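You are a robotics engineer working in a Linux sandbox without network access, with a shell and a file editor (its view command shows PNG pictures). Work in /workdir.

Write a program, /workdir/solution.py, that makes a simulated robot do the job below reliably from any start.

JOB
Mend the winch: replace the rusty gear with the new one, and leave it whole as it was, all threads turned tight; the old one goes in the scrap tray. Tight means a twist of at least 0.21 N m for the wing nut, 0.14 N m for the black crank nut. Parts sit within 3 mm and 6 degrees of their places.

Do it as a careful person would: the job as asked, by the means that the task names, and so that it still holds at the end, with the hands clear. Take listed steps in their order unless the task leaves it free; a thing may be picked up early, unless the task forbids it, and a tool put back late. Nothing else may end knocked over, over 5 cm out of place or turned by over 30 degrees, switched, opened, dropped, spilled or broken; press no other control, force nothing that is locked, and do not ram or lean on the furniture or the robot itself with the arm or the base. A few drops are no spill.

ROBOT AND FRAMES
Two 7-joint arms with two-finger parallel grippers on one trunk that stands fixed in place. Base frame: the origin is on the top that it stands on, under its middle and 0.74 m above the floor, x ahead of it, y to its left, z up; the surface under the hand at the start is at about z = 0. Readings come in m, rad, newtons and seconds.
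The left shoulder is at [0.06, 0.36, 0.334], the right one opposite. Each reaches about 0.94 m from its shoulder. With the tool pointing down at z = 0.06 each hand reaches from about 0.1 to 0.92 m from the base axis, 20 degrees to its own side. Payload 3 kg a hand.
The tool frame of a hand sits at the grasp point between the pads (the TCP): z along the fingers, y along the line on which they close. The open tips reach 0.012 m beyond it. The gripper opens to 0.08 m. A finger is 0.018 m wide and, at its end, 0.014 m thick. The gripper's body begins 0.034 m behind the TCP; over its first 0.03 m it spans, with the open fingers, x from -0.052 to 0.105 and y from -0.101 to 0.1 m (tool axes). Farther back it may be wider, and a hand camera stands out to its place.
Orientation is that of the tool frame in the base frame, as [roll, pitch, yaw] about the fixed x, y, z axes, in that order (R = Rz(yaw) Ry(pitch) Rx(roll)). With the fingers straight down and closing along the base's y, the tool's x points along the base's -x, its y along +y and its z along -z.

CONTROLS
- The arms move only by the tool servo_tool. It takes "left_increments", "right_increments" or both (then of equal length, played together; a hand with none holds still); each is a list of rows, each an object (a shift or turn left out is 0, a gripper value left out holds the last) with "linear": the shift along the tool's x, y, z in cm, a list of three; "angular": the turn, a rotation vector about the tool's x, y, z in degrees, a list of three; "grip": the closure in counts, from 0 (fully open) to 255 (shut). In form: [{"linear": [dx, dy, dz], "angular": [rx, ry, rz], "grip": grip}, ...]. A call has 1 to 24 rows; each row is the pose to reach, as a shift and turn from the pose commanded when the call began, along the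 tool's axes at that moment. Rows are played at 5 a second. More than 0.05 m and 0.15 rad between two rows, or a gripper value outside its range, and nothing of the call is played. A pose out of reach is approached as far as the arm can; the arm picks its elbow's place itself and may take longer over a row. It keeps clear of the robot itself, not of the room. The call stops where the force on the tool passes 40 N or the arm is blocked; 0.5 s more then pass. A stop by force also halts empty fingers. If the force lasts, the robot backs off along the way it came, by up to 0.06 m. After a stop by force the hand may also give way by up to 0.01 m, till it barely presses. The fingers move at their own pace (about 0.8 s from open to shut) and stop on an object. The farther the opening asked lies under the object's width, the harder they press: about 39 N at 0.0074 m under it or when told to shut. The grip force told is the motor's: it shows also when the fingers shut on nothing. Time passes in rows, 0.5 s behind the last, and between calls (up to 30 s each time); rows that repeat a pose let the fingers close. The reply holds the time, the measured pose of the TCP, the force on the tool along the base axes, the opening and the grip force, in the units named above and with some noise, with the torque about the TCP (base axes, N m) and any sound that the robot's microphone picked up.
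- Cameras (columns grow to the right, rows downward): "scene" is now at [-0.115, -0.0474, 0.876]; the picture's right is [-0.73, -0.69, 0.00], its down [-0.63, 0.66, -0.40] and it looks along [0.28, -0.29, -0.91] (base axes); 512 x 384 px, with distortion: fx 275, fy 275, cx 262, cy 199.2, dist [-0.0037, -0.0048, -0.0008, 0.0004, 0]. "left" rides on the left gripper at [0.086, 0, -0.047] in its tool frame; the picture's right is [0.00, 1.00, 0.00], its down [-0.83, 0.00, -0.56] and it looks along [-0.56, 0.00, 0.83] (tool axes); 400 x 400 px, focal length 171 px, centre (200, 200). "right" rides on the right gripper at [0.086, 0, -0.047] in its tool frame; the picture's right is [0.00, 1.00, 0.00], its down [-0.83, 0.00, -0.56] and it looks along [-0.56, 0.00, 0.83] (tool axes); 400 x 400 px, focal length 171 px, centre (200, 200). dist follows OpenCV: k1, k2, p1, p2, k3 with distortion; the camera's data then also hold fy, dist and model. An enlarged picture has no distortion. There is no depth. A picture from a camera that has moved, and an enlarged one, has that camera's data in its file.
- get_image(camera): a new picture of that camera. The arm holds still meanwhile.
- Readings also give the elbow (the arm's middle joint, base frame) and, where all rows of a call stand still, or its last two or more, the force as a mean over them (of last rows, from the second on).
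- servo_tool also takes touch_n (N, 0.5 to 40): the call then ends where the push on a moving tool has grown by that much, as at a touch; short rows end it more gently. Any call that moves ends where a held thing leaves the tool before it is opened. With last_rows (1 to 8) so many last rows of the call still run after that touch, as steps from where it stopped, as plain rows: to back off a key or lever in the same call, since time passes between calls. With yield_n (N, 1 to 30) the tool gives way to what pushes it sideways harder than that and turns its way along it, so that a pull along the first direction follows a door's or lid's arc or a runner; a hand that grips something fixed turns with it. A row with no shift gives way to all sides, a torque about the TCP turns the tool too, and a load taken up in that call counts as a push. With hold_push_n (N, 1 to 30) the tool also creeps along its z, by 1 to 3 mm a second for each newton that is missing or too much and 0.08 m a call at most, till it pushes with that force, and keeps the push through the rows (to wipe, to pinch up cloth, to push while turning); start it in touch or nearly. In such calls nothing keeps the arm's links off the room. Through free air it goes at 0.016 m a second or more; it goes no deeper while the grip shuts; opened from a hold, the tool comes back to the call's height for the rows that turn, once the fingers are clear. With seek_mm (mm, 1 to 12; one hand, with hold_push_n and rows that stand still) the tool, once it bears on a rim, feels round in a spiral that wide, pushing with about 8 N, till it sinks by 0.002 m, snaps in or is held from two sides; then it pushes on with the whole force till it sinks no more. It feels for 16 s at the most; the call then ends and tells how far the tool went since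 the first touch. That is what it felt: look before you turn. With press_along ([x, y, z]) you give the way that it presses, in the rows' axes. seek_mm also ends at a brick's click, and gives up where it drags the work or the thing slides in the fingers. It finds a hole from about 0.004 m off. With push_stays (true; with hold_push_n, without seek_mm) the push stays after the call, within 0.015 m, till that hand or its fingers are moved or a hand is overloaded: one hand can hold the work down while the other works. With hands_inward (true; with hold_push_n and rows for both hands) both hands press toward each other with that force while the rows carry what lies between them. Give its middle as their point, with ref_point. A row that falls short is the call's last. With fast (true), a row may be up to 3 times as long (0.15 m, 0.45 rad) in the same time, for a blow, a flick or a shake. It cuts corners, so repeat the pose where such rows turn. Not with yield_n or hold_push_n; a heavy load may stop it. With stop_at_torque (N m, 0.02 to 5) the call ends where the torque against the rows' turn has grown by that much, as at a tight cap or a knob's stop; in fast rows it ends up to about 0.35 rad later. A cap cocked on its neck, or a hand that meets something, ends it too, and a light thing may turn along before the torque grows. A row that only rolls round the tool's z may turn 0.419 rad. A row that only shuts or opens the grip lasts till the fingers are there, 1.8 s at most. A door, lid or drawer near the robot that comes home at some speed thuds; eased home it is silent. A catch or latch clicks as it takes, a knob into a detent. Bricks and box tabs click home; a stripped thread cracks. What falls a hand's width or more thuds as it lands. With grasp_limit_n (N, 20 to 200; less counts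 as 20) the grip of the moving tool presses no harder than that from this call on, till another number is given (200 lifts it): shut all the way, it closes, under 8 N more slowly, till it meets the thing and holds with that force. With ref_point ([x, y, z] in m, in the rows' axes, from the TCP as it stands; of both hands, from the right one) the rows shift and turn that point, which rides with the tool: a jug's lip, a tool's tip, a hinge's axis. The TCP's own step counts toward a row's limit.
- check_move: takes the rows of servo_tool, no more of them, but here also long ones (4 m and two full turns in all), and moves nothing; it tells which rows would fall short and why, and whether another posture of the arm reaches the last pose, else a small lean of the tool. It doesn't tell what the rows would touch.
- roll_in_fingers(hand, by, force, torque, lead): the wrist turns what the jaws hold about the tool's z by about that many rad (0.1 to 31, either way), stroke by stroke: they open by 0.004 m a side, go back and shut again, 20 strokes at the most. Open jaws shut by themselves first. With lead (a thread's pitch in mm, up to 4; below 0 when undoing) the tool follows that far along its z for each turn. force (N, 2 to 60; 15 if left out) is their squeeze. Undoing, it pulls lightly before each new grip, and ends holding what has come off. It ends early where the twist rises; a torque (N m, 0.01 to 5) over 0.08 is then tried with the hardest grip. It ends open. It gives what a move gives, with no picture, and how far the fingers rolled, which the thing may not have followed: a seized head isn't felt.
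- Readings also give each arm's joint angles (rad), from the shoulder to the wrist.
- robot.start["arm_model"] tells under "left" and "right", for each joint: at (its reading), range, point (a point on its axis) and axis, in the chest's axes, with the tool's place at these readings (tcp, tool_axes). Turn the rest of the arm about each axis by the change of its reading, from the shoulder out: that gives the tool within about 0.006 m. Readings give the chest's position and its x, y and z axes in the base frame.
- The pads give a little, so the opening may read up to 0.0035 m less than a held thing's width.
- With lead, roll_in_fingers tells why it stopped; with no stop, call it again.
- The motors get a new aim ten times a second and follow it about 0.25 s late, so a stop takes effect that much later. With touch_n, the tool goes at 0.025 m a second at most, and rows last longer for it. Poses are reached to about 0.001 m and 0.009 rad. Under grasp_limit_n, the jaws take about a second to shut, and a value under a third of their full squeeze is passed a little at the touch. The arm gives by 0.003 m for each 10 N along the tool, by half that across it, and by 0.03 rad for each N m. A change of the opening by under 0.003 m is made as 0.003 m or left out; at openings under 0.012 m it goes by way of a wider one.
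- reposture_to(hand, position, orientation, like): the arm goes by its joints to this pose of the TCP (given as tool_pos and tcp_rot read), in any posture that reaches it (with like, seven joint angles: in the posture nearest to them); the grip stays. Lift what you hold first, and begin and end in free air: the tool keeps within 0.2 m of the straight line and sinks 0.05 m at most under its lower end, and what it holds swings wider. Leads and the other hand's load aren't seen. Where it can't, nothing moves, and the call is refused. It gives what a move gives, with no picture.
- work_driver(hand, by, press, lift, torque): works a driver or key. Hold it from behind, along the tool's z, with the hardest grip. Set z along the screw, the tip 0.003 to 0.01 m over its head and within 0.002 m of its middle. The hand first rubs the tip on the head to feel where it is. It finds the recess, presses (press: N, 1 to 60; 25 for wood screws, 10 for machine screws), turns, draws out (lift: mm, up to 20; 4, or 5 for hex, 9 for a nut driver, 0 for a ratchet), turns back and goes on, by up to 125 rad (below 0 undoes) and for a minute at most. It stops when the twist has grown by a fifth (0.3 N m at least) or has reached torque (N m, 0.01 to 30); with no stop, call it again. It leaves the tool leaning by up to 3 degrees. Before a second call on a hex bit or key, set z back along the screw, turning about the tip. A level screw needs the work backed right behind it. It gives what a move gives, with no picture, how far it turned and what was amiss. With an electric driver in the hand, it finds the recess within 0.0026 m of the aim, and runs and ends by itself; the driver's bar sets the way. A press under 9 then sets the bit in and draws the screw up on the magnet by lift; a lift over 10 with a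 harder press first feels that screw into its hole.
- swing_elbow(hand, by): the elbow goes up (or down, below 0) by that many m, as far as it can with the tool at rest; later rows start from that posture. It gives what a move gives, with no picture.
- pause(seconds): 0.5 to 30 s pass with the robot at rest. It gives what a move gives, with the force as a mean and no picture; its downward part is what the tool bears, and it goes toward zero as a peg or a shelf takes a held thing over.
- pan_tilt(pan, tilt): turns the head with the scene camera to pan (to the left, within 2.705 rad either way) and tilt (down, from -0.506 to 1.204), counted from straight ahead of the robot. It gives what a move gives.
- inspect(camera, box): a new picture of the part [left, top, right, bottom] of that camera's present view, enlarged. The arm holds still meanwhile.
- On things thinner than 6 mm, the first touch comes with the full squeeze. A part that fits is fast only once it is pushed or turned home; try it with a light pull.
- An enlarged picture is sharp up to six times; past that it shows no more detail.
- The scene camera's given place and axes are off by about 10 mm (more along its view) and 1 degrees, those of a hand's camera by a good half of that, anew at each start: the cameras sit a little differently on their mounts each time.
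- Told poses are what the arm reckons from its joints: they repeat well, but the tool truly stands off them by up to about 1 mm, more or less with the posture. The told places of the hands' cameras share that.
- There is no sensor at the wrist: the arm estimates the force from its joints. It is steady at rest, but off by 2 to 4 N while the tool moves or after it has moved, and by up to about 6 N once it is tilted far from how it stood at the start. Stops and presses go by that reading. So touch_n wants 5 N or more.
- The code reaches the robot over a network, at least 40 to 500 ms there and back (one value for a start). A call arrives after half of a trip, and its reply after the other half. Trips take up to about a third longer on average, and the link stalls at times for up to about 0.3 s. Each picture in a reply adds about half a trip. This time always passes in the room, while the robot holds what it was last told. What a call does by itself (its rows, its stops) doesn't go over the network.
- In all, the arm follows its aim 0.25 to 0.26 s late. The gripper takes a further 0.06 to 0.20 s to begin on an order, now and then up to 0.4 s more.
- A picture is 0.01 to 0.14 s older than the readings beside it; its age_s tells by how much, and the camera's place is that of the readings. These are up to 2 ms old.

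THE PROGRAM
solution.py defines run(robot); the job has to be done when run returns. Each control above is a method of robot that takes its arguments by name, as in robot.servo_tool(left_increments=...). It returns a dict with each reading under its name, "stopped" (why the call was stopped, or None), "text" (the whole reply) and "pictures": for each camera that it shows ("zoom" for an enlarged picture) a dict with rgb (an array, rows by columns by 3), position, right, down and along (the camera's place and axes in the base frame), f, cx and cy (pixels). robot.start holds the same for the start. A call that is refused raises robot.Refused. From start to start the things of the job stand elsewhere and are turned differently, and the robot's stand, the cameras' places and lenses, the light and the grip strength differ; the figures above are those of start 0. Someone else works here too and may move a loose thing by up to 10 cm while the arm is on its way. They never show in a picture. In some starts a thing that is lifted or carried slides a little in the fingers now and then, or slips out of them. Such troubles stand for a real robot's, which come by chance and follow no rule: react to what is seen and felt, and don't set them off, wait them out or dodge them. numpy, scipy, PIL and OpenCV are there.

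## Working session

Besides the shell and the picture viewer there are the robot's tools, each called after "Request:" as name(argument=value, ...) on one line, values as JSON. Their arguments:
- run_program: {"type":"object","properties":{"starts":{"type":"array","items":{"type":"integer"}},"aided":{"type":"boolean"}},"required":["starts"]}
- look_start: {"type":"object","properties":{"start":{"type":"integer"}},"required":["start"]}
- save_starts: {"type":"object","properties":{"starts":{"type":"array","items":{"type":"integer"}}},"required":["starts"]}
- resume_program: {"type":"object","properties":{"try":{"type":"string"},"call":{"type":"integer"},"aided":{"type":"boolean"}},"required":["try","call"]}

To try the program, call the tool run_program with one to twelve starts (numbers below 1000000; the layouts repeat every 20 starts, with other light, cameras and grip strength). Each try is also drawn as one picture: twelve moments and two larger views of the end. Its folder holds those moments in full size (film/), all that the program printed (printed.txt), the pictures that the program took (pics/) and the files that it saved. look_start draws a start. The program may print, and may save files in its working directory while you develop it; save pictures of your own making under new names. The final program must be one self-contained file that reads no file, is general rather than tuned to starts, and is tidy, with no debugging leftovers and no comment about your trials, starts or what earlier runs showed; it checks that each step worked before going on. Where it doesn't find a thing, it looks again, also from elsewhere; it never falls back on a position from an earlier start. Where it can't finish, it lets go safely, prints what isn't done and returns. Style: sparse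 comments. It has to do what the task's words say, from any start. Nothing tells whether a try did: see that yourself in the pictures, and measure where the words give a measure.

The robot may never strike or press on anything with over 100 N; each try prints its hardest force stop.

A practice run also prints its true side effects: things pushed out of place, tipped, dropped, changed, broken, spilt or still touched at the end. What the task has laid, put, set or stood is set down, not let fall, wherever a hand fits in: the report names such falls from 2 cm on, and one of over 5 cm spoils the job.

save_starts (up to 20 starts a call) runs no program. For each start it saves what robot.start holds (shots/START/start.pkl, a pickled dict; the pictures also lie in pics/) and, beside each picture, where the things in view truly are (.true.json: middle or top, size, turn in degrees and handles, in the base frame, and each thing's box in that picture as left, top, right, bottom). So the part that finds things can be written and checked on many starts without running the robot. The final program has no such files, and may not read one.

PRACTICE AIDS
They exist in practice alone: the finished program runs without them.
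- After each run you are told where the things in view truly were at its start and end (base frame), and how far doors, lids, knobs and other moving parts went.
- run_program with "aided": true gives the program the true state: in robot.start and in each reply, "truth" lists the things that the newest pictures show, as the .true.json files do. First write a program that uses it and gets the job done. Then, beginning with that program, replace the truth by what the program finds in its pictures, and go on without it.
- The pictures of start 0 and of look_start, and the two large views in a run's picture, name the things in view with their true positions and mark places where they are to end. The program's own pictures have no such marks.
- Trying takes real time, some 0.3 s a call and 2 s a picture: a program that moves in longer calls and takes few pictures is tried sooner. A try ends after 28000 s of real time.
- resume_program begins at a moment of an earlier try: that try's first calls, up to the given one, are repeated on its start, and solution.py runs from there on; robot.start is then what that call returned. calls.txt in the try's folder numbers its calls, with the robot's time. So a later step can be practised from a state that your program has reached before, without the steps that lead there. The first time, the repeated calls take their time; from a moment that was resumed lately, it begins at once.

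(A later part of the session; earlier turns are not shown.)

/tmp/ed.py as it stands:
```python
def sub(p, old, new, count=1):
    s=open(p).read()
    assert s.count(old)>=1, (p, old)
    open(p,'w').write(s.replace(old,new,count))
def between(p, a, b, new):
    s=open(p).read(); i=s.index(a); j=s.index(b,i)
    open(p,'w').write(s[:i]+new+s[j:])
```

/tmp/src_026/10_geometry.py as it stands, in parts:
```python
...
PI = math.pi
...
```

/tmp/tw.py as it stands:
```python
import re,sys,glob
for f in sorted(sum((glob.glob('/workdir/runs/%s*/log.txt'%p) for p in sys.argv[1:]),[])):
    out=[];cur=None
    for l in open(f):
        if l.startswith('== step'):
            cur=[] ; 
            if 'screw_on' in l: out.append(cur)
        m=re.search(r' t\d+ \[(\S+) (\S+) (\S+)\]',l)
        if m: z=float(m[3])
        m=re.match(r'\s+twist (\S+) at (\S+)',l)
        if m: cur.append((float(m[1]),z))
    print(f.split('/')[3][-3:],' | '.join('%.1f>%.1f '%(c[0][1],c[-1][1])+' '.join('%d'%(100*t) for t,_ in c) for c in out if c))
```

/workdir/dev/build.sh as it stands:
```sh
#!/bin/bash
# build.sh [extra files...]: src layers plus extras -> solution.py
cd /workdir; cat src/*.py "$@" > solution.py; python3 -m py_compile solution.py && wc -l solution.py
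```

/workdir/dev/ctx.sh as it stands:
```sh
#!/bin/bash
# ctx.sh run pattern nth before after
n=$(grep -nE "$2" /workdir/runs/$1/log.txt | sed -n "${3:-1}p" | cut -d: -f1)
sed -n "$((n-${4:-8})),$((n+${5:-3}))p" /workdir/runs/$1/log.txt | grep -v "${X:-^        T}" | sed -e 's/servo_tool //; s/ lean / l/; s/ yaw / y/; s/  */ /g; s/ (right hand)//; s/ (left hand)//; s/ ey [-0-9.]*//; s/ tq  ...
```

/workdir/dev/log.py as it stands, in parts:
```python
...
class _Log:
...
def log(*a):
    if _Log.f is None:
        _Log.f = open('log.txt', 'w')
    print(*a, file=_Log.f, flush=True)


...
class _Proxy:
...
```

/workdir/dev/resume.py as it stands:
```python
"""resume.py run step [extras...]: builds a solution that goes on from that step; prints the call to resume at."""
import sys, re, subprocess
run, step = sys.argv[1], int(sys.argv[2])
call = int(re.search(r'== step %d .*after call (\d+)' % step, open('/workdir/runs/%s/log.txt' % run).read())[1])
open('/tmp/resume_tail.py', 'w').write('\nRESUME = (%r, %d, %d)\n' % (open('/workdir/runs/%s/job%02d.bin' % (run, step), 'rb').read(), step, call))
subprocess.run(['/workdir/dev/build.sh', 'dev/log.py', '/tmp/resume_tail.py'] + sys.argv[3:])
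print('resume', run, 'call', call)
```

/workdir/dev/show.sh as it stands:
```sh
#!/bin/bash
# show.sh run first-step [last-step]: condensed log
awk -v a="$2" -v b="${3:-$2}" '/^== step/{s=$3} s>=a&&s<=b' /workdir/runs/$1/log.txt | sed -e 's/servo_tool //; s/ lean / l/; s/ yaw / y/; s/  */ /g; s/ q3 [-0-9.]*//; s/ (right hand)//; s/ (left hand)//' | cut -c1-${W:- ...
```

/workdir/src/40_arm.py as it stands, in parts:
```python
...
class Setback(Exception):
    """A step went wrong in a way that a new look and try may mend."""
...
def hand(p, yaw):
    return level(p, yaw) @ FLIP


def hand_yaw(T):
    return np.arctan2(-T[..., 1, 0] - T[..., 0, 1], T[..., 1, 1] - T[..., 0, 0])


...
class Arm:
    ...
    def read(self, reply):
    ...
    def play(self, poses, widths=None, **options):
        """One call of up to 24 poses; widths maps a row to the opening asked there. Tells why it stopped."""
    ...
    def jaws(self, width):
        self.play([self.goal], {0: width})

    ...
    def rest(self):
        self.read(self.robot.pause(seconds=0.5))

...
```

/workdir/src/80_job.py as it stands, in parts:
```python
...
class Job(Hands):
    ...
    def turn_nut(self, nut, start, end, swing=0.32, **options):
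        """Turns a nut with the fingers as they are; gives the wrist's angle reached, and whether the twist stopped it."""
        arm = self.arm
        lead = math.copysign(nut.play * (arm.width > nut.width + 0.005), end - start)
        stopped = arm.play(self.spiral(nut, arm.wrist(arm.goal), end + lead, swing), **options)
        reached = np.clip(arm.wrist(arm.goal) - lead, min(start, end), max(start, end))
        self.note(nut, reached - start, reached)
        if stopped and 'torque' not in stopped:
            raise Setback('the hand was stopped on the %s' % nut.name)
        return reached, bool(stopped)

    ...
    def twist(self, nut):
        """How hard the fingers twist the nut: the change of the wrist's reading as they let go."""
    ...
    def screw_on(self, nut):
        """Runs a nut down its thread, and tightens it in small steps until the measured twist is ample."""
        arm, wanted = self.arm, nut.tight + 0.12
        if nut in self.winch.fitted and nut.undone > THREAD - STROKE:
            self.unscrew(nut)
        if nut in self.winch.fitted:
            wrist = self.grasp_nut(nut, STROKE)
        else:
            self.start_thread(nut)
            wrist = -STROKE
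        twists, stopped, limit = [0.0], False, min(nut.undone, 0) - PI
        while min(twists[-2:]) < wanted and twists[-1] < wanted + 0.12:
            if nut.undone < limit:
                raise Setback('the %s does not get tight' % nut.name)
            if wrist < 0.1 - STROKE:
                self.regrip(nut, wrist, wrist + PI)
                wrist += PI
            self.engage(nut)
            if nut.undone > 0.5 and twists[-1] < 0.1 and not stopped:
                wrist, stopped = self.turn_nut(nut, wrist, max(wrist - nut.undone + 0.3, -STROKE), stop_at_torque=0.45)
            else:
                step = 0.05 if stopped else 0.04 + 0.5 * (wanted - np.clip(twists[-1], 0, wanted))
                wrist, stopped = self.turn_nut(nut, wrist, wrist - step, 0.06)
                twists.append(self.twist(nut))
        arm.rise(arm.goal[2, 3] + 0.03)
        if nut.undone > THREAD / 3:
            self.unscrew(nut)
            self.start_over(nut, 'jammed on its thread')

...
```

```bash
cd /workdir; W=150 dev/show.sh 045_start216 13 | grep -v '^ T\|left_=15\|left_=12' | tail -42; W=150 dev/show.sh 045_start216 15 | grep -v '^ T' | tail -36
```

```text
 #479 left_=3 touch=5 t891 [269.9 7.2 88.2] y-14.1 l0.3 f[-1. -2. 1.] tq 0.03 w 2.5 q7 0.70 q2 0.14 ey 0.24 STOP row 3: touch; line
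 #480 left_=17 t895 [269.9 7.2 87.7] y165.4 l0.4 f[-0. -4. 6.] tq 0.24 w 2.5 q7 -2.31 q2 0.15 ey 0.26
 #481 left_=2 t896 [269.4 7.5 87.7] y165.2 l0.4 f[ 0. -6. -4.] tq 0.19 w 2.5 q7 -2.31 q2 0.14 ey 0.26
 #482 left_=1 t897 [269.4 7.5 87.6] y165.4 l0.3 f[-1. 1. 8.] tq 0.18 w 2.5 q7 -2.31 q2 0.14 ey 0.26
 #497 left_=1 t944 [269.8 7.2 84.3] y136.9 l0.0 f[ 1. -2. 4.] tq 0.02 w 13.6 q7 -2.29 q2 0.36 ey 0.31
 #498 swing_elbow hand=left by=0.2 t946 [269.9 7.2 84.1] y136.9 l0.1 f[ 1. -2. 2.] tq 0.00 w 13.3 q7 -2.54 q2 0.22 ey 0.28
 #506 left_=11 stop_=0.45 t974 [270.1 7.4 82.7] y154.0 l0.1 f[-0. -4. 2.] tq -0.07 w 13.6 q7 -1.99 q2 0.36 ey 0.31
 #507 left_=4 t976 [270.2 7.3 82.7] y142.3 l0.1 f[-0. -3. 3.] tq 0.08 w 13.9 q7 -2.16 q2 0.39 ey 0.32
 > twist wing nut
 #509 left_=1 t978 [270.2 7.4 82.7] y142.4 l0.1 f[ 0. -2. 3.] tq 0.01 w 21.1 q7 -2.16 q2 0.39 ey 0.32
 twist 0.04 at 5
 #511 left_=1 t984 [270.2 7.3 82.7] y142.4 l0.1 f[ 0. -2. 3.] tq 0.04 w 14.3 q7 -2.16 q2 0.39 ey 0.32
 #512 swing_elbow hand=left by=0.2 t986 [269.9 7.3 82.1] y142.4 l0.1 f[ 2. -0. 3.] tq 0.06 w 14.3 q7 -2.37 q2 0.25 ey 0.28
 > twist wing nut
 #516 left_=1 t995 [269.9 7.2 81.6] y-48.3 l0.1 f[ 2. -3. 5.] tq -0.08 w 20.5 q7 0.36 q2 0.18 ey 0.26
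 twist 0.16 at -5
 #518 left_=1 t997 [269.9 7.2 81.6] y-48.3 l0.1 f[ 2. -3. 5.] tq -0.09 w 13.3 q7 0.36 q2 0.18 ey 0.26
 #519 left_=3 t998 [269.7 7.1 81.9] y-55.0 l0.1 f[ 2. -1. 3.] tq 0.00 w 14.6 q7 0.25 q2 0.18 ey 0.26
 > twist wing nut
 #521 left_=1 t1001 [269.8 7.1 81.9] y-55.2 l0.1 f[ 2. -1. 3.] tq 0.01 w 20.5 q7 0.24 q2 0.18 ey 0.26
 twist 0.00 at -12
 #523 left_=1 t1003 [269.8 7.1 81.9] y-55.2 l0.1 f[ 2. -1. 3.] tq 0.00 w 13.6 q7 0.24 q2 0.18 ey 0.26
 #524 left_=4 t1005 [269.2 7.4 81.8] y-66.1 l0.2 f[-2. -2. 4.] tq 0.39 w 13.6 q7 0.07 q2 0.18 ey 0.26
 > twist wing nut
 #526 left_=1 t1007 [269.3 7.4 81.8] y-66.6 l0.2 f[ 0. -1. 3.] tq 0.05 w 20.5 q7 0.06 q2 0.18 ey 0.26
 twist 0.32 at -24
 #528 left_=1 t1009 [269.2 7.4 81.8] y-65.9 l0.2 f[ 0. -2. 3.] tq 0.42 w 13.3 q7 0.07 q2 0.18 ey 0.26 STOP row 1: the held thing left the tool; the co
 #529 left_=2 t1010 [269.3 7.4 81.8] y-68.7 l0.2 f[-1. -2. 3.] tq 0.45 w 13.3 q7 0.02 q2 0.18 ey 0.26
 > twist wing nut
 #531 left_=1 t1012 [269.6 7.2 81.9] y-69.4 l0.2 f[ 1. -1. 4.] tq 0.07 w 21.1 q7 0.01 q2 0.18 ey 0.26
 twist 0.30 at -27
 #533 left_=1 t1019 [269.6 7.2 81.9] y-69.4 l0.2 f[ 0. -2. 4.] tq 0.09 w 14.3 q7 0.01 q2 0.18 ey 0.26
 #534 left_=1 t1020 [270.0 6.8 81.8] y-71.5 l0.1 f[ 0. -2. 3.] tq 0.81 w 8.7 q7 -0.01 q2 0.19 ey 0.26
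 > twist wing nut
 #536 left_=1 t1023 [270.0 6.8 81.7] y-72.7 l0.2 f[ 2. -2. 3.] tq 0.11 w 20.5 q7 -0.02 q2 0.19 ey 0.26
 twist -0.01 at -30
 #538 left_=1 t1025 [270.0 6.8 81.8] y-72.7 l0.2 f[ 2. -2. 3.] tq 0.11 w 13.3 q7 -0.02 q2 0.19 ey 0.26
 #539 left_=4 t1027 [269.1 7.6 82.1] y-83.7 l0.3 f[-5. -3. 4.] tq 0.82 w 12.1 q7 -0.23 q2 0.19 ey 0.27
 > twist wing nut
 #541 left_=1 t1029 [269.1 7.7 82.1] y-83.6 l0.3 f[-0. -2. 4.] tq 0.03 w 20.8 q7 -0.22 q2 0.19 ey 0.27
 twist 0.77 at -42
 #543 left_=1 t1031 [269.7 8.0 112.0] y-84.6 l0.4 f[ 2. -1. 2.] tq 0.05 w 20.8 q7 -0.37 q2 0.08 ey 0.28
 #608 left_=15 t1132 [291.8 49.0 121.1] y-8.1 l0.1 f[ 0. -1. 2.] tq -0.10 w 28.2 q7 0.78 q2 -0.02 ey 0.30
 #609 left_=10 stop_=0.45 t1135 [290.8 49.1 120.5] y171.7 l0.2 f[-2. 1. 4.] tq 0.13 w 28.2 q7 -2.37 q2 -0.02 ey 0.30
 #610 left_=15 t1139 [291.8 49.0 120.7] y-8.1 l0.1 f[ 2. -2. 3.] tq -0.01 w 28.2 q7 0.77 q2 -0.02 ey 0.30
 #611 left_=10 stop_=0.45 t1142 [290.9 49.1 119.9] y171.6 l0.2 f[-4. -3. 4.] tq 0.10 w 28.2 q7 -2.37 q2 -0.02 ey 0.30
 #612 left_=15 t1146 [291.7 49.2 119.8] y-8.1 l0.1 f[ 1. -4. 5.] tq 0.06 w 27.9 q7 0.78 q2 -0.01 ey 0.30
 #613 left_=10 stop_=0.45 t1149 [290.9 49.1 119.3] y171.8 l0.2 f[-3. -2. 4.] tq 0.02 w 27.9 q7 -2.37 q2 -0.01 ey 0.30
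 #614 left_=15 t1153 [291.7 49.2 119.6] y-8.3 l0.5 f[ 2. -4. 2.] tq -0.04 w 28.2 q7 0.79 q2 -0.01 ey 0.30
 #615 left_=10 stop_=0.45 t1156 [290.6 49.3 118.9] y171.6 l0.1 f[-4. -1. 4.] tq -0.15 w 28.2 q7 -2.37 q2 -0.01 ey 0.30
 #616 left_=15 t1160 [291.5 49.0 118.6] y-8.4 l0.1 f[ 0. -4. 3.] tq -0.04 w 28.2 q7 0.78 q2 -0.01 ey 0.29
 #617 left_=10 stop_=0.45 t1163 [290.8 49.1 117.9] y171.7 l0.3 f[-2. -2. 3.] tq 0.00 w 28.2 q7 -2.37 q2 -0.01 ey 0.29
 #618 left_=15 t1167 [292.0 49.0 118.5] y-8.0 l0.4 f[ 0. -3. 3.] tq 0.11 w 28.2 q7 0.78 q2 -0.01 ey 0.29
 #619 left_=10 stop_=0.45 t1170 [290.6 49.3 117.9] y171.6 l0.3 f[-1. -1. 4.] tq 0.03 w 28.2 q7 -2.37 q2 -0.01 ey 0.29
 #620 left_=15 t1174 [291.6 49.0 117.2] y-8.0 l0.6 f[ 0. -3. 2.] tq -0.01 w 28.2 q7 0.79 q2 -0.00 ey 0.29
 #621 left_=10 stop_=0.45 t1177 [291.0 49.2 116.6] y171.6 l0.3 f[-2. 1. 5.] tq 0.12 w 28.2 q7 -2.37 q2 -0.00 ey 0.29
 #622 left_=15 t1181 [291.7 49.0 116.9] y-8.1 l0.5 f[ 1. -2. 3.] tq 0.00 w 28.2 q7 0.78 q2 -0.00 ey 0.29
 #623 left_=9 stop_=0.45 t1184 [290.7 49.0 116.3] y-171.1 l0.1 f[-3. 1. 5.] tq 0.08 w 28.2 q7 -2.06 q2 -0.00 ey 0.29
 #624 left_=3 t1185 [290.7 49.1 116.3] y179.4 l0.3 f[-3. -1. 2.] tq 0.25 w 28.2 q7 -2.23 q2 -0.00 ey 0.29
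 > twist black nut
 #626 left_=1 t1188 [290.7 49.1 116.3] y179.4 l0.2 f[ 2. -2. 1.] tq 0.06 w 47.1 q7 -2.23 q2 -0.00 ey 0.29
 twist 0.16 at 7
 #628 left_=1 t1190 [290.8 49.1 116.3] y179.4 l0.2 f[ 2. -2. 1.] tq 0.06 w 28.2 q7 -2.23 q2 -0.00 ey 0.29
 #629 left_=2 t1191 [291.5 49.2 116.4] y174.0 l0.5 f[-2. -0. 6.] tq 0.20 w 28.2 q7 -2.32 q2 -0.00 ey 0.29
 > twist black nut
 #631 left_=1 t1194 [291.4 49.2 116.4] y173.9 l0.3 f[ 2. -1. 2.] tq 0.06 w 47.1 q7 -2.32 q2 -0.00 ey 0.29
 twist 0.00 at 2
 #633 left_=15 t1200 [292.7 49.0 114.7] y-6.0 l0.3 f[-0. -0. 4.] tq 0.00 w 28.2 q7 0.84 q2 0.01 ey 0.29
 #634 left_=3 t1201 [292.8 48.7 114.6] y-15.2 l0.3 f[ 0. -2. 4.] tq 0.25 w 28.2 q7 0.68 q2 0.01 ey 0.29
 > twist black nut
 #636 left_=1 t1203 [292.8 48.7 114.6] y-15.9 l0.3 f[ 1. -1. 4.] tq 0.05 w 46.2 q7 0.67 q2 0.01 ey 0.29
 twist 0.10 at -7
 #638 left_=1 t1206 [292.8 48.7 114.6] y-15.9 l0.3 f[ 1. -1. 4.] tq 0.07 w 28.2 q7 0.67 q2 0.01 ey 0.29
 #639 left_=2 t1207 [291.7 48.9 114.6] y-21.6 l0.2 f[ 2. -2. 3.] tq 0.74 w 28.5 q7 0.56 q2 0.01 ey 0.29
 > twist black nut
 #641 left_=1 t1209 [291.5 49.0 115.9] y-22.7 l0.2 f[ 2. -0. 3.] tq 0.17 w 46.5 q7 0.53 q2 0.00 ey 0.29
 twist 0.51 at -14
 #643 left_=1 t1211 [290.7 48.3 145.4] y-22.7 l0.2 f[3. 0. 2.] tq -0.06 w 46.5 q7 0.47 q2 -0.11 ey 0.31
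```

```bash
cd /workdir; python3 - <<'E'
import sys; sys.path.insert(0,'/tmp')
from ed import *
p='src/80_job.py'
sub(p,"""        if stopped and 'torque' not in stopped:
            raise Setback('the hand was stopped on the %s' % nut.name)
""","""        if stopped and 'torque' not in stopped and not (lead and 'left the tool' in stopped):
            raise Setback('the hand was stopped on the %s' % nut.name)
""")
sub(p,"""        twists, stopped, limit = [0.0], False, min(nut.undone, 0) - PI
        while min(twists[-2:]) < wanted and twists[-1] < wanted + 0.12:
""","""        twists, stopped, limit = [0.0] * 3, False, min(nut.undone, 0) - PI
        while np.median(twists) < wanted and max(twists) < wanted + 0.12:
""")
sub(p,"""                step = 0.05 if stopped else 0.04 + 0.5 * (wanted - np.clip(twists[-1], 0, wanted))
                wrist, stopped = self.turn_nut(nut, wrist, wrist - step, 0.06)
                twists.append(self.twist(nut))
""","""                step = 0.05 if stopped else 0.04 + 0.35 * max(wanted - max(twists), 0)
                wrist, stopped = self.turn_nut(nut, wrist, wrist - min(step, 0.15), 0.06)
                twists = twists[1:] + [self.twist(nut)]
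""")
E
python3 dev/resume.py 040_start204 12; cat src/60_eyes.py
```

```text
2025 solution.py
resume 040_start204 call 383


SEEN = 0.47  # the least support of a thing that is where it is thought to be


class Eyes:
    """Keeps track of where the things are."""

    def __init__(self, robot):
        self.robot, self.bench = robot, Bench()
        self.arms = [Arm(robot, side) for side in ('right', 'left')]
        self.old, self.new = gear('rusty gear', 'rust'), gear('new gear', 'gold')
        self.plate, self.crank, self.knob = cover_plate(), crank(), black_nut()
        self.wings = [wing_nut(-STUD), wing_nut(STUD)]
        self.stack = [self.plate, *self.wings, self.crank, self.knob]
        self.winch = Winch([self.old] + self.stack)
        self.tray = Thing('scrap tray', tray_shape(), 'red', PI)
        self.origin = None  # where the winch belongs

    def where(self, thing):
        return self.winch.pose @ self.winch.fitted[thing] if thing in self.winch.fitted else thing.pose

    def loose(self, *apart):
        held = [arm.held for arm in self.arms]
        return [thing for thing in [self.winch, self.tray, self.old, self.new] + self.stack
                if thing.pose is not None and thing not in [*held, *apart]]

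    def heights(self, *apart, margin=0.015):
        return self.bench.heights([(thing.shape, thing.pose) for thing in self.loose(*apart) if not thing.lost], margin)

    def around(self, thing):
        """The shapes that may hide a thing."""
        held = [(arm.held.shape, arm.at @ arm.held.in_hand) for arm in self.arms if arm.held not in (None, thing)]
        return [(other.shape, other.pose) for other in self.loose(thing) if not other.lost] + held

    def patches(self, view, thing):
        """Where a picture shows the thing's colour, at the height of its middle."""
        z, area = thing.resting(np.eye(3))[1], thing.extent() ** 2
        return [view.on_level(uv, z) for uv in blobs(view, thing.colour, z, 0.1 * area, 3.5 * area)]

    def identify(self, views, thing, point, falls=(), floors=(0,)):
        """The pose that best explains what is seen toward a point, and how well (0 if it isn't the thing)."""
        best, step, others = (0, None), thing.extent() / 25, self.around(thing)
        for fall, floor in itertools.product([0 * Z, *falls], floors):
            T, z = thing.resting(turn(fall))
            middle = views[0].on_level(views[0].project(point), floor + z) - z * Z
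            if len(floors) == 1 or (floor > 0) == self.winch.covers(middle):
                poses = [level(middle, yaw) @ T for yaw in np.arange(0, 2 * PI if fall.any() else thing.period + 0.01, 0.1)]
                T, quality = match(views, thing.shape, poses, grid(12 * step, step), step, FALLEN if fall.any() else ON_BENCH, others)
                share = np.mean([colour_share(view, thing.colour, thing.shape, T) for view in views])
                twin = any(other.name == thing.name and norm((self.where(other) - T)[:2, 3]) < 0.015
                           for other in self.loose(thing) + list(self.winch.fitted))
                if quality > max(best[0], 0.4) and share > 0.2 and not twin:
                    best = quality, T
        return best

    def spot(self, views, thing):
        """Looks for a standing thing at each patch of its colour; tells whether it is there."""
        tried, found = [], [(0, None)]
        for point in (point for view in views for point in self.patches(view, thing)):
            near = sorted((view for view in views if view.inside(view.project(point), 10)), key=lambda view: -view.scale(point))[:3]
            if near and found[-1][0] < 0.58 and all(norm(point - other) > thing.extent() / 3 for other in tried):
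                tried.append(point)
                found.append(self.identify(near, thing, point))
        thing.pose = max(found, key=lambda entry: entry[0])[1]
        return thing.pose is not None

    def trace(self, view, thing):
        """Refines the pose of a thing on the bench."""
        standing = lean(thing.pose) < 0.1 and thing.pose[2, 3] < 0.002
        for span, reach, step in ((0.04 if thing is self.winch else 0.3, 0.008, 0.001), (0.5, 0.024, 0.002)):
            poses = turned(thing.pose, thing.turns(span, 3 * step))
            T, quality = match([view], thing.shape, poses, grid(reach, step), step, ON_BENCH if standing else FALLEN, self.around(thing))
            if quality > SEEN + 5 * (reach - 0.008):
                thing.pose = level(T[:3, 3] * [1, 1, 0], heading(T)) if standing else T
                return
        thing.lost = True
        raise Setback('the %s is not where it was' % thing.name)

    def trace_fitted(self, view, part):
        """Refines the turn and height of a part on the winch; tells whether it is seen there."""
        winch, seat = self.winch, self.winch.fitted[part]
        winch.give_up(part)
        found = []
        for span, heights in ((0.1, [-0.001, 0, 0.001]), (PI, np.arange(-0.002, 0.032, 0.001) + part.seat[2, 3] - seat[2, 3])):
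            poses = turned(part.pose @ part.sag, part.turns(span))
            found.append(match([view], part.shape, poses, np.outer(heights, Z), 0.001, ON_PIN, self.around(part)))
        T, quality = found[int(found[1][1] > found[0][1] + 0.05)]
        seen = quality > SEEN and quality * colour_share(view, part.colour, part.shape, T) > 0.16
        if seen:
            z = T[2, 3] if abs(T[2, 3] - seat[2, 3]) > 0.003 else seat[2, 3]
            seat = level(np.r_[seat[:2, 3], z], heading(T) - heading(winch.pose))
        winch.take(part, seat)
        return seen

    def trace_held(self, arm):
        """Looks whether the held part has slid in the fingers, and notes how it sits then."""
        part = arm.held
        view = arm.look(apply(arm.at @ part.in_hand, part.shape.corners()), 0.02)
        axes, before = view.tool[:3, :3], view.tool @ part.in_hand
        quality = support([view], part.shape, fit([view], part.shape, before, IN_HAND, axes=axes, reaches=(3, 2, 1.5)))
        poses = [view.tool @ pose(R=turn(tilt * Y)) @ part.in_hand for tilt in np.linspace(-0.6, 0.6, 25)]
        T, better = match([view], part.shape, poses, grid(0.012, 0.001, axes.T[::2] * [[0.5], [1]]), 0.001, SLID, axes=axes)
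        slid = better > max(0.55, quality + 0.2)
        if slid:
            part.in_hand = inverse(view.tool) @ T
        return slid

    def sight(self, arm, thing):
        """A close look at a thing that is about to be touched, or has just been."""
        fitted = thing in self.winch.fitted
        whole = self.winch if fitted else thing
        view = arm.look(whole.corners(), 0.025)
        self.trace(view, whole)
        if fitted and not self.trace_fitted(view, thing):
            self.winch.give_up(thing)
            thing.lost = True
            raise Setback('the %s is not on the winch' % thing.name)

    def on_seat(self, arm, part):
        """Looks whether a lost part has dropped onto its pin."""
        last = part.pose
        if norm((self.winch.pose @ part.seat - last)[:2, 3]) > 0.04:
            return False
        view = arm.look(self.winch.corners(), 0.025)
        self.trace(view, self.winch)
        self.winch.take(part, level(part.seat[:3, 3], heading(last) - heading(self.winch.pose)))
        seen = self.trace_fitted(view, part)
        if not seen:
            self.winch.give_up(part)
            part.pose, part.lost = last, True
        return seen

    def guesses(self, arm, thing, reach):
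        """Close pictures of the patches of a lost thing's colour within that reach of its last place, each with the pose that fits it."""
        last = thing.pose[:3, 3] * [1, 1, 0]
        wide = arm.look(last + reach * circle(8), thing.extent())
        points = sorted((p for p in self.patches(wide, thing) + [last] if norm(p - last) < reach + thing.extent()), key=lambda p: norm(p - last))
        found = []
        for point in points[:6]:
            view = arm.look(point[None], 2 * thing.extent())
            quality, T = self.identify([view], thing, point, thing.falls, (0, 0.009, 0.058) if len(thing.falls) else (0,))
            if quality:
                found.append((view, T))
            if quality > 0.75:
                break
        return found

    def second_look(self, arm, thing, view, guess):
        """How well a guess holds from another side, and the pose that both pictures show."""
        views, others, found = [view, arm.look(apply(guess, thing.shape.corners()), 0.025)], self.around(thing), []
        depths = grid(0.02, 0.001, [unit((guess - view.camera())[:3, 3])])
        for shifts, spread, handicap in ((grid(0.003, 0.001), FALLEN if lean(guess) > 0.05 else ON_BENCH, 0), (depths, PROPPED, 0.07)):
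            T = match(views, thing.shape, turned(guess, thing.turns(0.2)), shifts, 0.001, spread, others)[0]
            each = [support([one], thing.shape, fit([one], thing.shape, T, np.full(6, 0.001), others, reaches=(3, 2)), others) for one in views]
            found.append(((min(each) + np.mean(each)) / 2 - handicap, T))
        return max(found, key=lambda entry: entry[0])

    def found_at(self, thing, T):
        if thing is self.winch:
            self.origin = T @ inverse(thing.pose) @ self.origin
        thing.pose, thing.lost = T, False
        self.bench.bare |= self.bench.footprint(thing.corners(), 0.01)
```

Request:
resume_program(try="040_start204", call=383, aided=true)

```text
start 204: the program ran to its end; ended at 1500 s after 450 calls; force stops 0; side effects: none; picture: runs/046_start204/film.png
truly, at the start (base frame, m): winch frame middle [0.263, 0.213, 0.055], turned -107.0 degrees; new gear middle [0.321, 0.057, 0.044], turned 31.0 degrees; winch cover plate middle [0.263, 0.213, 0.06], turned -107.0 degrees; winch crank middle [0.288, 0.175, 0.106], turned -107.0 degrees; wing nut middle [0.286, 0.286, 0.067], turned -107.0 degrees; wing nut middle [0.24, 0.141, 0.067], turned -107.0 degrees; black crank nut middle [0.254, 0.185, 0.108], turned -107.0 degrees; winch scrap top [0.263, -0.165, 0.004], turned -174.0 degrees; leaflet middle [0.473, 0.249, 0.133], turned -94.0 degrees; oil can middle [0.63, 0.58, 0.093], turned -75.0 degrees; scrap tray middle [0.263, -0.165, 0.018], turned -174.0 degrees
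truly, at the end (base frame, m): winch frame middle [0.252, 0.212, 0.055], turned -102.0 degrees; winch cover plate middle [0.252, 0.213, 0.06], turned -102.0 degrees; winch crank middle [0.28, 0.174, 0.106], turned -107.0 degrees; wing nut middle [0.268, 0.287, 0.067], turned -15.0 degrees; wing nut middle [0.237, 0.138, 0.068], turned -6.0 degrees; black crank nut middle [0.246, 0.184, 0.108], turned -98.0 degrees; rusty gear middle [0.284, -0.147, 0.048], turned -114.0 degrees; winch scrap top [0.263, -0.165, 0.004], turned -174.0 degrees; wire brush middle [0.62, -0.32, 0.02], turned -98.0 degrees; scrap tray middle [0.263, -0.165, 0.018], turned -174.0 degrees; oil can middle [0.63, 0.58, 0.093], turned -75.0 degrees
Trying again: the winch is not where it was
Trying again: the winch is not where it was
The winch is mended.
steps 17
```

```bash
cd /workdir; grep -n '!!\|== step' runs/046_start204/log.txt | cut -c1-120; python3 /tmp/tw.py 046; dev/ctx.sh 046_start204 '!! Trying' 1 9 10 | cut -c1-170
```

```text
1:== step 12 screw_on wing nut after call 383
107:== step 13 screw_on wing nut after call 467
241:== step 14 put_on crank after call 573
294:== step 15 screw_on black nut after call 606
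405:== step 16 put_back after call 700
432:!! Trying again: the winch is not where it was
533:!! Trying again: the winch is not where it was
600:== step 17 make_way after call 827
607:!! The winch is mended.
608:!! steps 17
204 82.8>81.7 4 0 1 -1 -2 0 56 | 81.9>81.8 4 0 0 36 19 9 38 33 | 115.7>114.5 18 28 22 24 20 6 12 27 28
 #708 left_=7 t1255 [200.5 -19.4 136.2] y-95.8 l34.4 f[-0. 1. 1.] w 59.8 q3 0.79 q2 0.33
 #709 swing_elbow hand=left by=0.2 t1256 [200.3 -18.9 136.2] y-95.7 l34.3 f[-0. -0. 1.] w 59.8 q3 0.58 q2 0.27
 #711 inspect camer=left box=[144, 43, 374, 273]
 match n3034 [207.0 64.5 0.0] y-96.3 l0.0 q 0.55 (1.3s)
 #712 left_=1 t1259 [198.0 -17.9 136.0] y-96.3 l34.3 f[ 1. -1. 1.] w 59.8 q3 0.58 q2 0.27
 #713 left_=2 t1260 [197.3 -17.8 84.7] y-96.3 l34.4 f[-1. 1. 2.] w 59.8 q3 0.54 q2 0.40
 #715 inspect camer=left box=[98, 0, 400, 302]
 match n3034 [207.1 63.4 0.0] y-96.0 l0.0 q 0.47 (0.9s)
 match n3034 [207.1 63.3 0.0] y-96.0 l0.0 q 0.47 (1.2s)
!! Trying again: the winch is not where it was
 > recover
 #716 left_=1 t1264 [197.5 -17.8 85.0] y-96.2 l34.3 f[-1. 1. 2.] w 65.9 q3 0.54 q2 0.40
 #717 swing_elbow hand=left by=0.2 t1265 [197.2 -17.7 85.0] y-96.3 l34.3 f[-1. 0. 1.] w 65.9 q3 0.22 q2 0.35
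 #718 left_=3 t1266 [197.6 -17.3 154.9] y-96.3 l34.2 f[-1. -1. 0.] w 65.9 q3 0.25 q2 0.18
 #719 left_=5 t1268 [198.0 -18.0 155.3] y-96.5 l0.1 f[-2. -0. 1.] w 65.9 q3 0.23 q2 -0.09
 > find winch
 #720 left_=4 t1269 [204.7 65.4 199.3] y-108.9 l0.1 f[-1. -1. -1.] w 65.9 q3 0.12 q2 -0.46
 > guesses left winch 0.1200
 #722 inspect camer=left box=[33, 0, 375, 342]
 #724 inspect camer=left box=[30, 0, 373, 343]
```

```bash
cd /workdir; W=150 dev/show.sh 046_start204 15 | grep -v '> twist' | tail -46; echo; W=150 dev/show.sh 046_start204 13 | grep -v '> twist' | tail -24
```

```text
 #646 right=15 t1155 [205.1 34.5 118.7] y-155.0 l0.1 f[ 2. -2. 2.] tq -0.11 w 28.4 q7 -2.29 q2 0.08 ey -0.27
 #647 right=10 stop_=0.45 t1159 [206.0 34.9 118.1] y24.6 l0.1 f[2. 2. 2.] tq -0.03 w 28.4 q7 0.83 q2 0.07 ey -0.27
 #648 right=15 t1163 [205.0 34.5 117.7] y-155.2 l0.1 f[ 0. -2. 2.] tq 0.09 w 28.4 q7 -2.29 q2 0.08 ey -0.27
 #649 right=10 stop_=0.45 t1165 [206.3 35.2 117.6] y24.5 l0.1 f[4. 0. 2.] tq -0.07 w 28.4 q7 0.83 q2 0.07 ey -0.26
 #650 right=15 t1169 [205.3 34.8 117.5] y-155.3 l0.4 f[ 0. -2. 3.] tq 0.00 w 28.4 q7 -2.28 q2 0.08 ey -0.27
 #651 right=10 stop_=0.45 t1172 [206.0 34.8 117.1] y24.7 l0.1 f[ 4. -1. 3.] tq 0.08 w 28.4 q7 0.84 q2 0.07 ey -0.26
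 #652 right=15 t1176 [205.1 34.6 117.0] y-155.2 l0.4 f[ 0. -4. 2.] tq -0.02 w 28.4 q7 -2.30 q2 0.08 ey -0.27
 #653 right=10 stop_=0.45 t1179 [206.0 35.0 116.4] y24.7 l0.1 f[3. 2. 1.] tq 0.10 w 28.4 q7 0.83 q2 0.08 ey -0.26
 #654 right=15 t1183 [205.3 34.7 116.2] y-155.0 l0.1 f[ 0. -2. 3.] tq -0.10 w 28.4 q7 -2.27 q2 0.09 ey -0.27
 #655 right=9 stop_=0.45 t1186 [205.7 35.1 115.8] y41.8 l0.1 f[4. 1. 1.] tq 0.21 w 28.4 q7 0.54 q2 0.08 ey -0.26
 #656 right=3 t1188 [205.8 35.1 115.8] y34.6 l0.2 f[4. 0. 2.] tq 0.25 w 28.4 q7 0.67 q2 0.08 ey -0.27
 #658 right=1 t1190 [205.0 34.9 115.7] y34.4 l0.5 f[-1. 0. 1.] tq 0.01 w 46.4 q7 0.65 q2 0.08 ey -0.27
 twist 0.18 at 10
 #660 right=1 t1192 [205.3 34.5 115.8] y34.3 l0.4 f[-1. -3. 2.] tq 0.02 w 28.4 q7 0.65 q2 0.08 ey -0.27
 #661 right=2 t1193 [205.1 34.6 115.9] y31.2 l0.2 f[0. 1. 2.] tq 0.31 w 28.4 q7 0.73 q2 0.08 ey -0.27
 #663 right=1 t1195 [205.1 34.6 115.8] y30.6 l0.2 f[-2. 0. 1.] tq -0.07 w 46.4 q7 0.74 q2 0.08 ey -0.27
 twist 0.29 at 6
 #665 right=1 t1197 [205.1 34.6 116.0] y30.5 l0.2 f[-2. 0. 1.] tq -0.10 w 28.1 q7 0.74 q2 0.08 ey -0.27
 #666 right=1 t1198 [205.1 34.6 116.0] y28.8 l0.2 f[-3. -2. 4.] tq 0.23 w 28.1 q7 0.77 q2 0.08 ey -0.27
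 #668 right=1 t1200 [205.1 34.6 115.9] y28.7 l0.1 f[ 0. -0. 1.] tq -0.01 w 47.2 q7 0.77 q2 0.08 ey -0.27
 twist 0.22 at 3
 #670 right=15 t1205 [206.3 35.2 114.4] y-152.2 l0.2 f[ 2. -2. 2.] tq -0.01 w 28.4 q7 -2.29 q2 0.10 ey -0.27
 #671 right=1 t1206 [206.3 35.2 114.4] y-153.9 l0.2 f[ 0. -0. 1.] tq 0.23 w 28.4 q7 -2.26 q2 0.10 ey -0.27
 #673 right=1 t1208 [206.2 35.2 114.3] y-154.4 l0.2 f[0. 1. 1.] tq -0.01 w 46.4 q7 -2.25 q2 0.10 ey -0.27
 twist 0.24 at 1
 #675 right=1 t1211 [206.3 35.2 114.3] y-154.4 l0.2 f[0. 0. 1.] tq -0.01 w 28.4 q7 -2.25 q2 0.10 ey -0.27
 #676 right=1 t1212 [206.2 35.1 114.3] y-155.6 l0.2 f[ 3. 4. -1.] tq 0.17 w 28.4 q7 -2.24 q2 0.10 ey -0.27
 #678 right=1 t1214 [206.1 35.1 114.3] y-155.7 l0.1 f[-1. 1. 1.] tq -0.07 w 46.4 q7 -2.23 q2 0.10 ey -0.27
 twist 0.20 at -1
 #680 right=1 t1216 [206.2 35.1 114.3] y-155.7 l0.1 f[-1. 1. 1.] tq -0.07 w 28.4 q7 -2.23 q2 0.10 ey -0.27
 #681 right=1 t1217 [205.2 34.7 114.5] y-159.2 l0.1 f[ 2. 4. -8.] tq 0.19 w 28.4 q7 -2.17 q2 0.10 ey -0.27
 #683 right=1 t1220 [205.2 34.7 114.4] y-159.4 l0.1 f[-2. 1. 2.] tq -0.02 w 46.4 q7 -2.17 q2 0.10 ey -0.27
 twist 0.06 at -4
 #685 right=1 t1222 [205.2 34.7 114.4] y-159.4 l0.1 f[-2. 1. 2.] tq -0.02 w 28.4 q7 -2.17 q2 0.10 ey -0.27
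 #686 right=1 t1223 [204.5 34.2 114.1] y-161.6 l0.5 f[ 1. 4. -12.] tq 0.23 w 28.1 q7 -2.15 q2 0.10 ey -0.27
 #688 right=1 t1225 [204.5 34.2 114.0] y-161.6 l0.5 f[-1. -1. 0.] tq 0.11 w 46.1 q7 -2.15 q2 0.10 ey -0.27
 twist 0.12 at -6
 #690 right=1 t1227 [204.5 34.2 114.0] y-161.6 l0.5 f[-1. -1. 1.] tq 0.10 w 28.1 q7 -2.15 q2 0.10 ey -0.27
 #691 right=2 t1228 [204.6 34.2 114.3] y-164.9 l0.5 f[ -4. 2. -12.] tq 0.37 w 28.4 q7 -2.08 q2 0.09 ey -0.27
 #693 right=1 t1231 [204.8 34.4 114.5] y-165.0 l0.6 f[-1. -0. 3.] tq 0.02 w 46.1 q7 -2.08 q2 0.09 ey -0.27
 twist 0.27 at -10
 #695 right=1 t1234 [204.7 34.2 114.3] y-165.0 l0.6 f[-1. -0. 3.] tq 0.04 w 28.1 q7 -2.08 q2 0.09 ey -0.27
 #696 right=1 t1234 [204.6 34.2 114.6] y-167.1 l0.2 f[ -4. 4. -15.] tq 0.32 w 28.4 q7 -2.05 q2 0.10 ey -0.27
 #698 right=1 t1237 [204.5 34.2 114.5] y-167.1 l0.3 f[-0. 1. 2.] tq 0.02 w 46.4 q7 -2.05 q2 0.10 ey -0.27
 twist 0.28 at -12
 #700 right=2 t1239 [206.7 35.4 151.0] y-168.1 l0.3 f[-1. 1. 2.] tq 0.08 w 46.4 q7 -2.17 q2 -0.03 ey -0.29

 #544 right=11 t1000 [200.7 -12.0 81.9] y166.9 l0.3 f[-0. -3. 2.] tq 0.19 w 11.5 q7 -1.91 q2 0.12 ey -0.24
 #546 right=1 t1002 [200.8 -11.5 82.0] y166.9 l0.3 f[1. 1. 1.] tq 0.07 w 20.9 q7 -1.91 q2 0.12 ey -0.24
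 twist 0.00 at -8
 #548 right=1 t1004 [200.8 -11.5 81.9] y166.9 l0.3 f[1. 1. 1.] tq 0.08 w 13.7 q7 -1.91 q2 0.12 ey -0.24
 #549 right=3 t1006 [200.7 -12.0 82.0] y159.1 l0.2 f[-2. 1. 1.] tq 0.21 w 12.2 q7 -1.82 q2 0.13 ey -0.24
 #551 right=1 t1008 [200.8 -12.1 81.8] y158.8 l0.2 f[-0. 0. 0.] tq -0.11 w 20.9 q7 -1.81 q2 0.13 ey -0.24
 twist 0.36 at -16
 #553 right=1 t1010 [200.7 -12.1 81.8] y158.8 l0.2 f[-0. 0. 0.] tq -0.11 w 14.0 q7 -1.81 q2 0.13 ey -0.24
 #554 right=1 t1011 [200.8 -11.8 82.6] y156.1 l0.5 f[-0. -2. 0.] tq -0.09 w 14.0 q7 -1.73 q2 0.13 ey -0.24
 #556 right=1 t1013 [200.7 -10.8 82.5] y156.2 l0.5 f[-1. 0. 1.] tq -0.28 w 20.2 q7 -1.73 q2 0.13 ey -0.24
 twist 0.19 at -18
 #558 right=1 t1015 [200.7 -11.6 82.4] y156.2 l0.6 f[-0. -4. 1.] tq 0.00 w 14.4 q7 -1.73 q2 0.13 ey -0.24
 #559 right=1 t1016 [200.3 -12.0 82.3] y154.7 l0.2 f[-1. 0. 0.] tq 0.15 w 13.0 q7 -1.74 q2 0.13 ey -0.24
 #561 right=1 t1018 [200.3 -12.0 82.3] y154.1 l0.2 f[ 0. -0. 1.] tq 0.05 w 20.9 q7 -1.73 q2 0.13 ey -0.24
 twist 0.09 at -20
 #563 right=1 t1025 [200.3 -12.0 82.3] y154.2 l0.2 f[0. 0. 1.] tq 0.06 w 14.0 q7 -1.73 q2 0.13 ey -0.24
 #564 right=1 t1026 [201.0 -11.8 81.8] y152.1 l0.2 f[0. 0. 0.] tq 0.28 w 13.0 q7 -1.70 q2 0.13 ey -0.24
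 #566 right=1 t1028 [201.0 -11.8 81.8] y151.6 l0.2 f[-0. 0. -0.] tq -0.10 w 20.9 q7 -1.70 q2 0.13 ey -0.24
 twist 0.38 at -23
 #568 right=1 t1030 [200.9 -11.8 81.8] y151.6 l0.2 f[ 0. 0. -0.] tq -0.08 w 14.0 q7 -1.70 q2 0.13 ey -0.24
 #569 right=1 t1031 [200.9 -11.8 81.8] y150.3 l0.3 f[-1. 1. 0.] tq 0.30 w 13.7 q7 -1.66 q2 0.13 ey -0.24
 #571 right=1 t1033 [200.9 -11.8 81.8] y149.4 l0.3 f[-1. 0. 1.] tq -0.04 w 20.5 q7 -1.64 q2 0.13 ey -0.24
 twist 0.33 at -25
 #573 right=1 t1035 [200.9 -10.9 111.9] y149.4 l0.3 f[0. 0. 0.] tq -0.03 w 20.5 q7 -1.38 q2 -0.02 ey -0.29
```

```bash
cd /workdir; head -2 runs/046_start204/calls.txt | cut -c1-150; wc -l runs/046_start204/calls.txt; sed -n 698,702p runs/046_start204/calls.txt | cut -c1-150; grep -n 'T winch frame\|T winch crank\|T black\|== step' runs/046_start204/log.txt | sed -n 1,40p | cut -c1-110; ls dev
```

```text
1 1.0 s servo_tool
2 2.8 s servo_tool
833 runs/046_start204/calls.txt
698 1236.9 s servo_tool
699 1237.9 s pause
700 1238.9 s servo_tool
701 1241.2 s servo_tool
702 1243.0 s servo_tool
1:== step 12 screw_on wing nut after call 383
9:        T winch frame [0.209, 0.064, 0.055] y-96.0 t0 z0.0
12:        T winch crank [0.501, -0.237, 0.024] y-119.0 t0 z0.0
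14:        T black crank nut [0.47, -0.099, 0.008] y155.0 t0 z0.0
107:== step 13 screw_on wing nut after call 467
118:        T winch frame [0.209, 0.064, 0.055] y-95.0 t0 z0.0
146:        T winch frame [0.208, 0.064, 0.055] y-96.0 t0 z0.0
159:        T winch frame [0.209, 0.064, 0.055] y-95.0 t0 z0.0
241:== step 14 put_on crank after call 573
265:        T winch crank [0.501, -0.237, 0.042] y-119.0 t0 z0.018
268:        T winch crank [0.239, 0.031, 0.157] y-96.0 t0 z0.133
280:        T winch crank [0.241, 0.032, 0.123] y-96.0 t2 z0.098
284:        T winch crank [0.241, 0.031, 0.107] y-96.0 t1 z0.082
289:        T winch crank [0.242, 0.031, 0.106] y-96.0 t4 z0.078
294:== step 15 screw_on black nut after call 606
318:        T black crank nut [0.206, 0.034, 0.142] y-91.0 t1 z0.134
324:        T black crank nut [0.205, 0.034, 0.142] y-91.0 t1 z0.134
331:        T winch frame [0.208, 0.064, 0.055] y-96.0 t0 z0.0
332:        T winch crank [0.241, 0.031, 0.106] y-96.0 t3 z0.078
334:        T black crank nut [0.206, 0.035, 0.115] y-91.0 t0 z0.107
405:== step 16 put_back after call 700
414:        T winch frame [0.208, 0.063, 0.055] y-96.0 t0 z0.0
417:        T winch crank [0.239, 0.028, 0.106] y-101.0 t2 z0.08
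419:        T black crank nut [0.204, 0.034, 0.108] y-92.0 t0 z0.1
525:        T winch frame [0.252, 0.212, 0.055] y-102.0 t0 z0.0
528:        T winch crank [0.28, 0.174, 0.106] y-107.0 t2 z0.08
530:        T black crank nut [0.246, 0.184, 0.108] y-98.0 t0 z0.1
600:== step 17 make_way after call 827
base.py
brief.sh
build.sh
ctx.sh
geo.py
lay.py
lib.py
log.py
mont.py
resume.py
shapes_param.py
show.sh
st.py
sum.sh
surv.py
x_cal.py
x_drop.py
x_esc.py
x_hull.py
x_reach.py
x_read.py
x_rep.py
x_survey.py
x_twist.py
```

```bash
cd /workdir; for r in runs/040_start2* runs/045*; do echo -n "$r: "; grep 'T winch crank' $r/log.txt | sed -n '1p;$p' | awk '{printf "%s %s %s | ", $7,$8,$9}'; grep 'T winch frame' $r/log.txt | sed -n '1p;$p' | awk '{printf "%s ", $7}'; echo; done; python3 /tmp/tw.py 040 | cut -c1-200
cat > /tmp/x_knob.py <<'E'

def run(robot):
    Job.__init__ = _resumed_init
    job = Job(_Proxy(robot))
    _Log.every = True
    arm = job.arm
    arm.read(robot.start); arm.goal = arm.at
    nut = job.knob
    for k in range(9):
        arm.jaws(0)
        arm.play([hand(arm.goal[:3, 3], hand_yaw(arm.goal) - 0.04)])
        arm.rest(); a = arm.twist
        arm.rest(); b = arm.twist
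        arm.jaws(0.046)
        arm.rest(); c = arm.twist
        arm.goal = arm.at
        log('## %.2f %.2f %.2f -> %.2f' % (a, b, c, b - c))
E
python3 dev/resume.py 046_start204 16 /tmp/x_knob.py
```

```text
runs/040_start200: y-136.0 t2 z0.08 | y-137.0 t2 z0.08 | y-136.0 y-136.0 
runs/040_start202: y-79.0 t2 z0.08 | y-79.0 t2 z0.08 | y-79.0 y-76.0 
runs/040_start203: y-24.0 t2 z0.08 | y-25.0 t2 z0.08 | y-24.0 y-22.0 
runs/040_start204: y-107.0 t2 z0.08 | y-119.0 t0 z0.0 | y-107.0 y-95.0 
runs/040_start205: y-95.0 t2 z0.08 | y-94.0 t4 z0.078 | y-95.0 y-95.0 
runs/040_start206: y-115.0 t2 z0.08 | y-117.0 t2 z0.08 | y-115.0 y-115.0 
runs/040_start207: y-76.0 t2 z0.08 | y-76.0 t4 z0.078 | y-76.0 y-77.0 
runs/040_start214: y-96.0 t2 z0.08 | y-99.0 t2 z0.08 | y-96.0 y-96.0 
runs/040_start216: y-118.0 t2 z0.08 | y-118.0 t4 z0.078 | y-118.0 y-118.0 
runs/040_start218: y-10.0 t2 z0.08 | y0.0 t0 z0.0 | y-10.0 y46.0 
runs/045_start216: y-60.0 t0 z0.0 | y-118.0 t4 z0.078 | y-118.0 y-118.0 
200 82.4>82.4 0 17 20 38 31 31 34 40 | 82.2>82.2 -5 18 20 30 19 43 46 | 115.6>116.0 22 23 22 20 26 41
202 82.3>81.9 6 14 13 26 33 1 10 14 33 30 -4 40 26 20 64 | 82.8>83.1 3 2 2 19 23 37 46 | 115.8>115.6 18 21 18 41
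203 81.9>82.3 -2 1 0 0 2 8 12 21 25 35 51 | 82.2>81.9 6 10 21 31 27 34 40 | 115.6>115.8 12 20 23 40
204 83.8>84.7 7 2 7 14 53 | 83.9>83.8 0 0 1 1 1 6 11 23 22 35 35
205 81.9>81.6 11 11 18 21 42 31 40 50 | 81.8>82.0 14 11 16 23 31 38 45 | 115.8>116.0 21 37 17 47
206 82.3>82.4 20 17 20 18 19 47 | 81.8>81.7 1 7 21 32 52 | 116.1>115.8 17 24 12 13 48
207 81.4>81.9 -1 12 23 23 34 35 | 81.5>81.8 3 10 10 11 17 22 34 32 27 64 | 116.0>115.7 1 11 15 37 36
214 82.2>82.4 6 15 17 34 28 34 32 36 37 | 82.2>82.0 6 20 18 25 31 42 34 | 115.6>115.8 21 21 24 28 30
216 82.0>82.3 1 11 26 28 28 33 3 28 21 21 24 18 28 17 34 23 28 66 | 82.4>82.3 7 15 19 22 30 38 36 | 116.0>115.9 7 13 16 59
218 
2042 solution.py
resume 046_start204 call 700
```

Request:
resume_program(try="046_start204", call=699, aided=true)

```text
start 204: the program ran to its end; ended at 1300 s after 54 calls; force stops 0; side effects: none; picture: runs/047_start204/film.png
truly, at the start (base frame, m): winch frame middle [0.263, 0.213, 0.055], turned -107.0 degrees; new gear middle [0.321, 0.057, 0.044], turned 31.0 degrees; winch cover plate middle [0.263, 0.213, 0.06], turned -107.0 degrees; winch crank middle [0.288, 0.175, 0.106], turned -107.0 degrees; wing nut middle [0.286, 0.286, 0.067], turned -107.0 degrees; wing nut middle [0.24, 0.141, 0.067], turned -107.0 degrees; black crank nut middle [0.254, 0.185, 0.108], turned -107.0 degrees; winch scrap top [0.263, -0.165, 0.004], turned -174.0 degrees; leaflet middle [0.473, 0.249, 0.133], turned -94.0 degrees; oil can middle [0.63, 0.58, 0.093], turned -75.0 degrees; scrap tray middle [0.263, -0.165, 0.018], turned -174.0 degrees
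truly, at the end (base frame, m): winch frame middle [0.208, 0.063, 0.055], turned -98.0 degrees; winch cover plate middle [0.207, 0.064, 0.06], turned -98.0 degrees; winch crank middle [0.238, 0.027, 0.106], turned -102.0 degrees; wing nut middle [0.218, 0.138, 0.067], turned -10.0 degrees; wing nut middle [0.197, -0.012, 0.068], turned -1.0 degrees; black crank nut middle [0.204, 0.034, 0.108], turned -94.0 degrees; scrap tray middle [0.263, -0.165, 0.018], turned -174.0 degrees; leaflet middle [0.473, 0.249, 0.133], turned -94.0 degrees; oil can middle [0.63, 0.58, 0.093], turned -75.0 degrees
```

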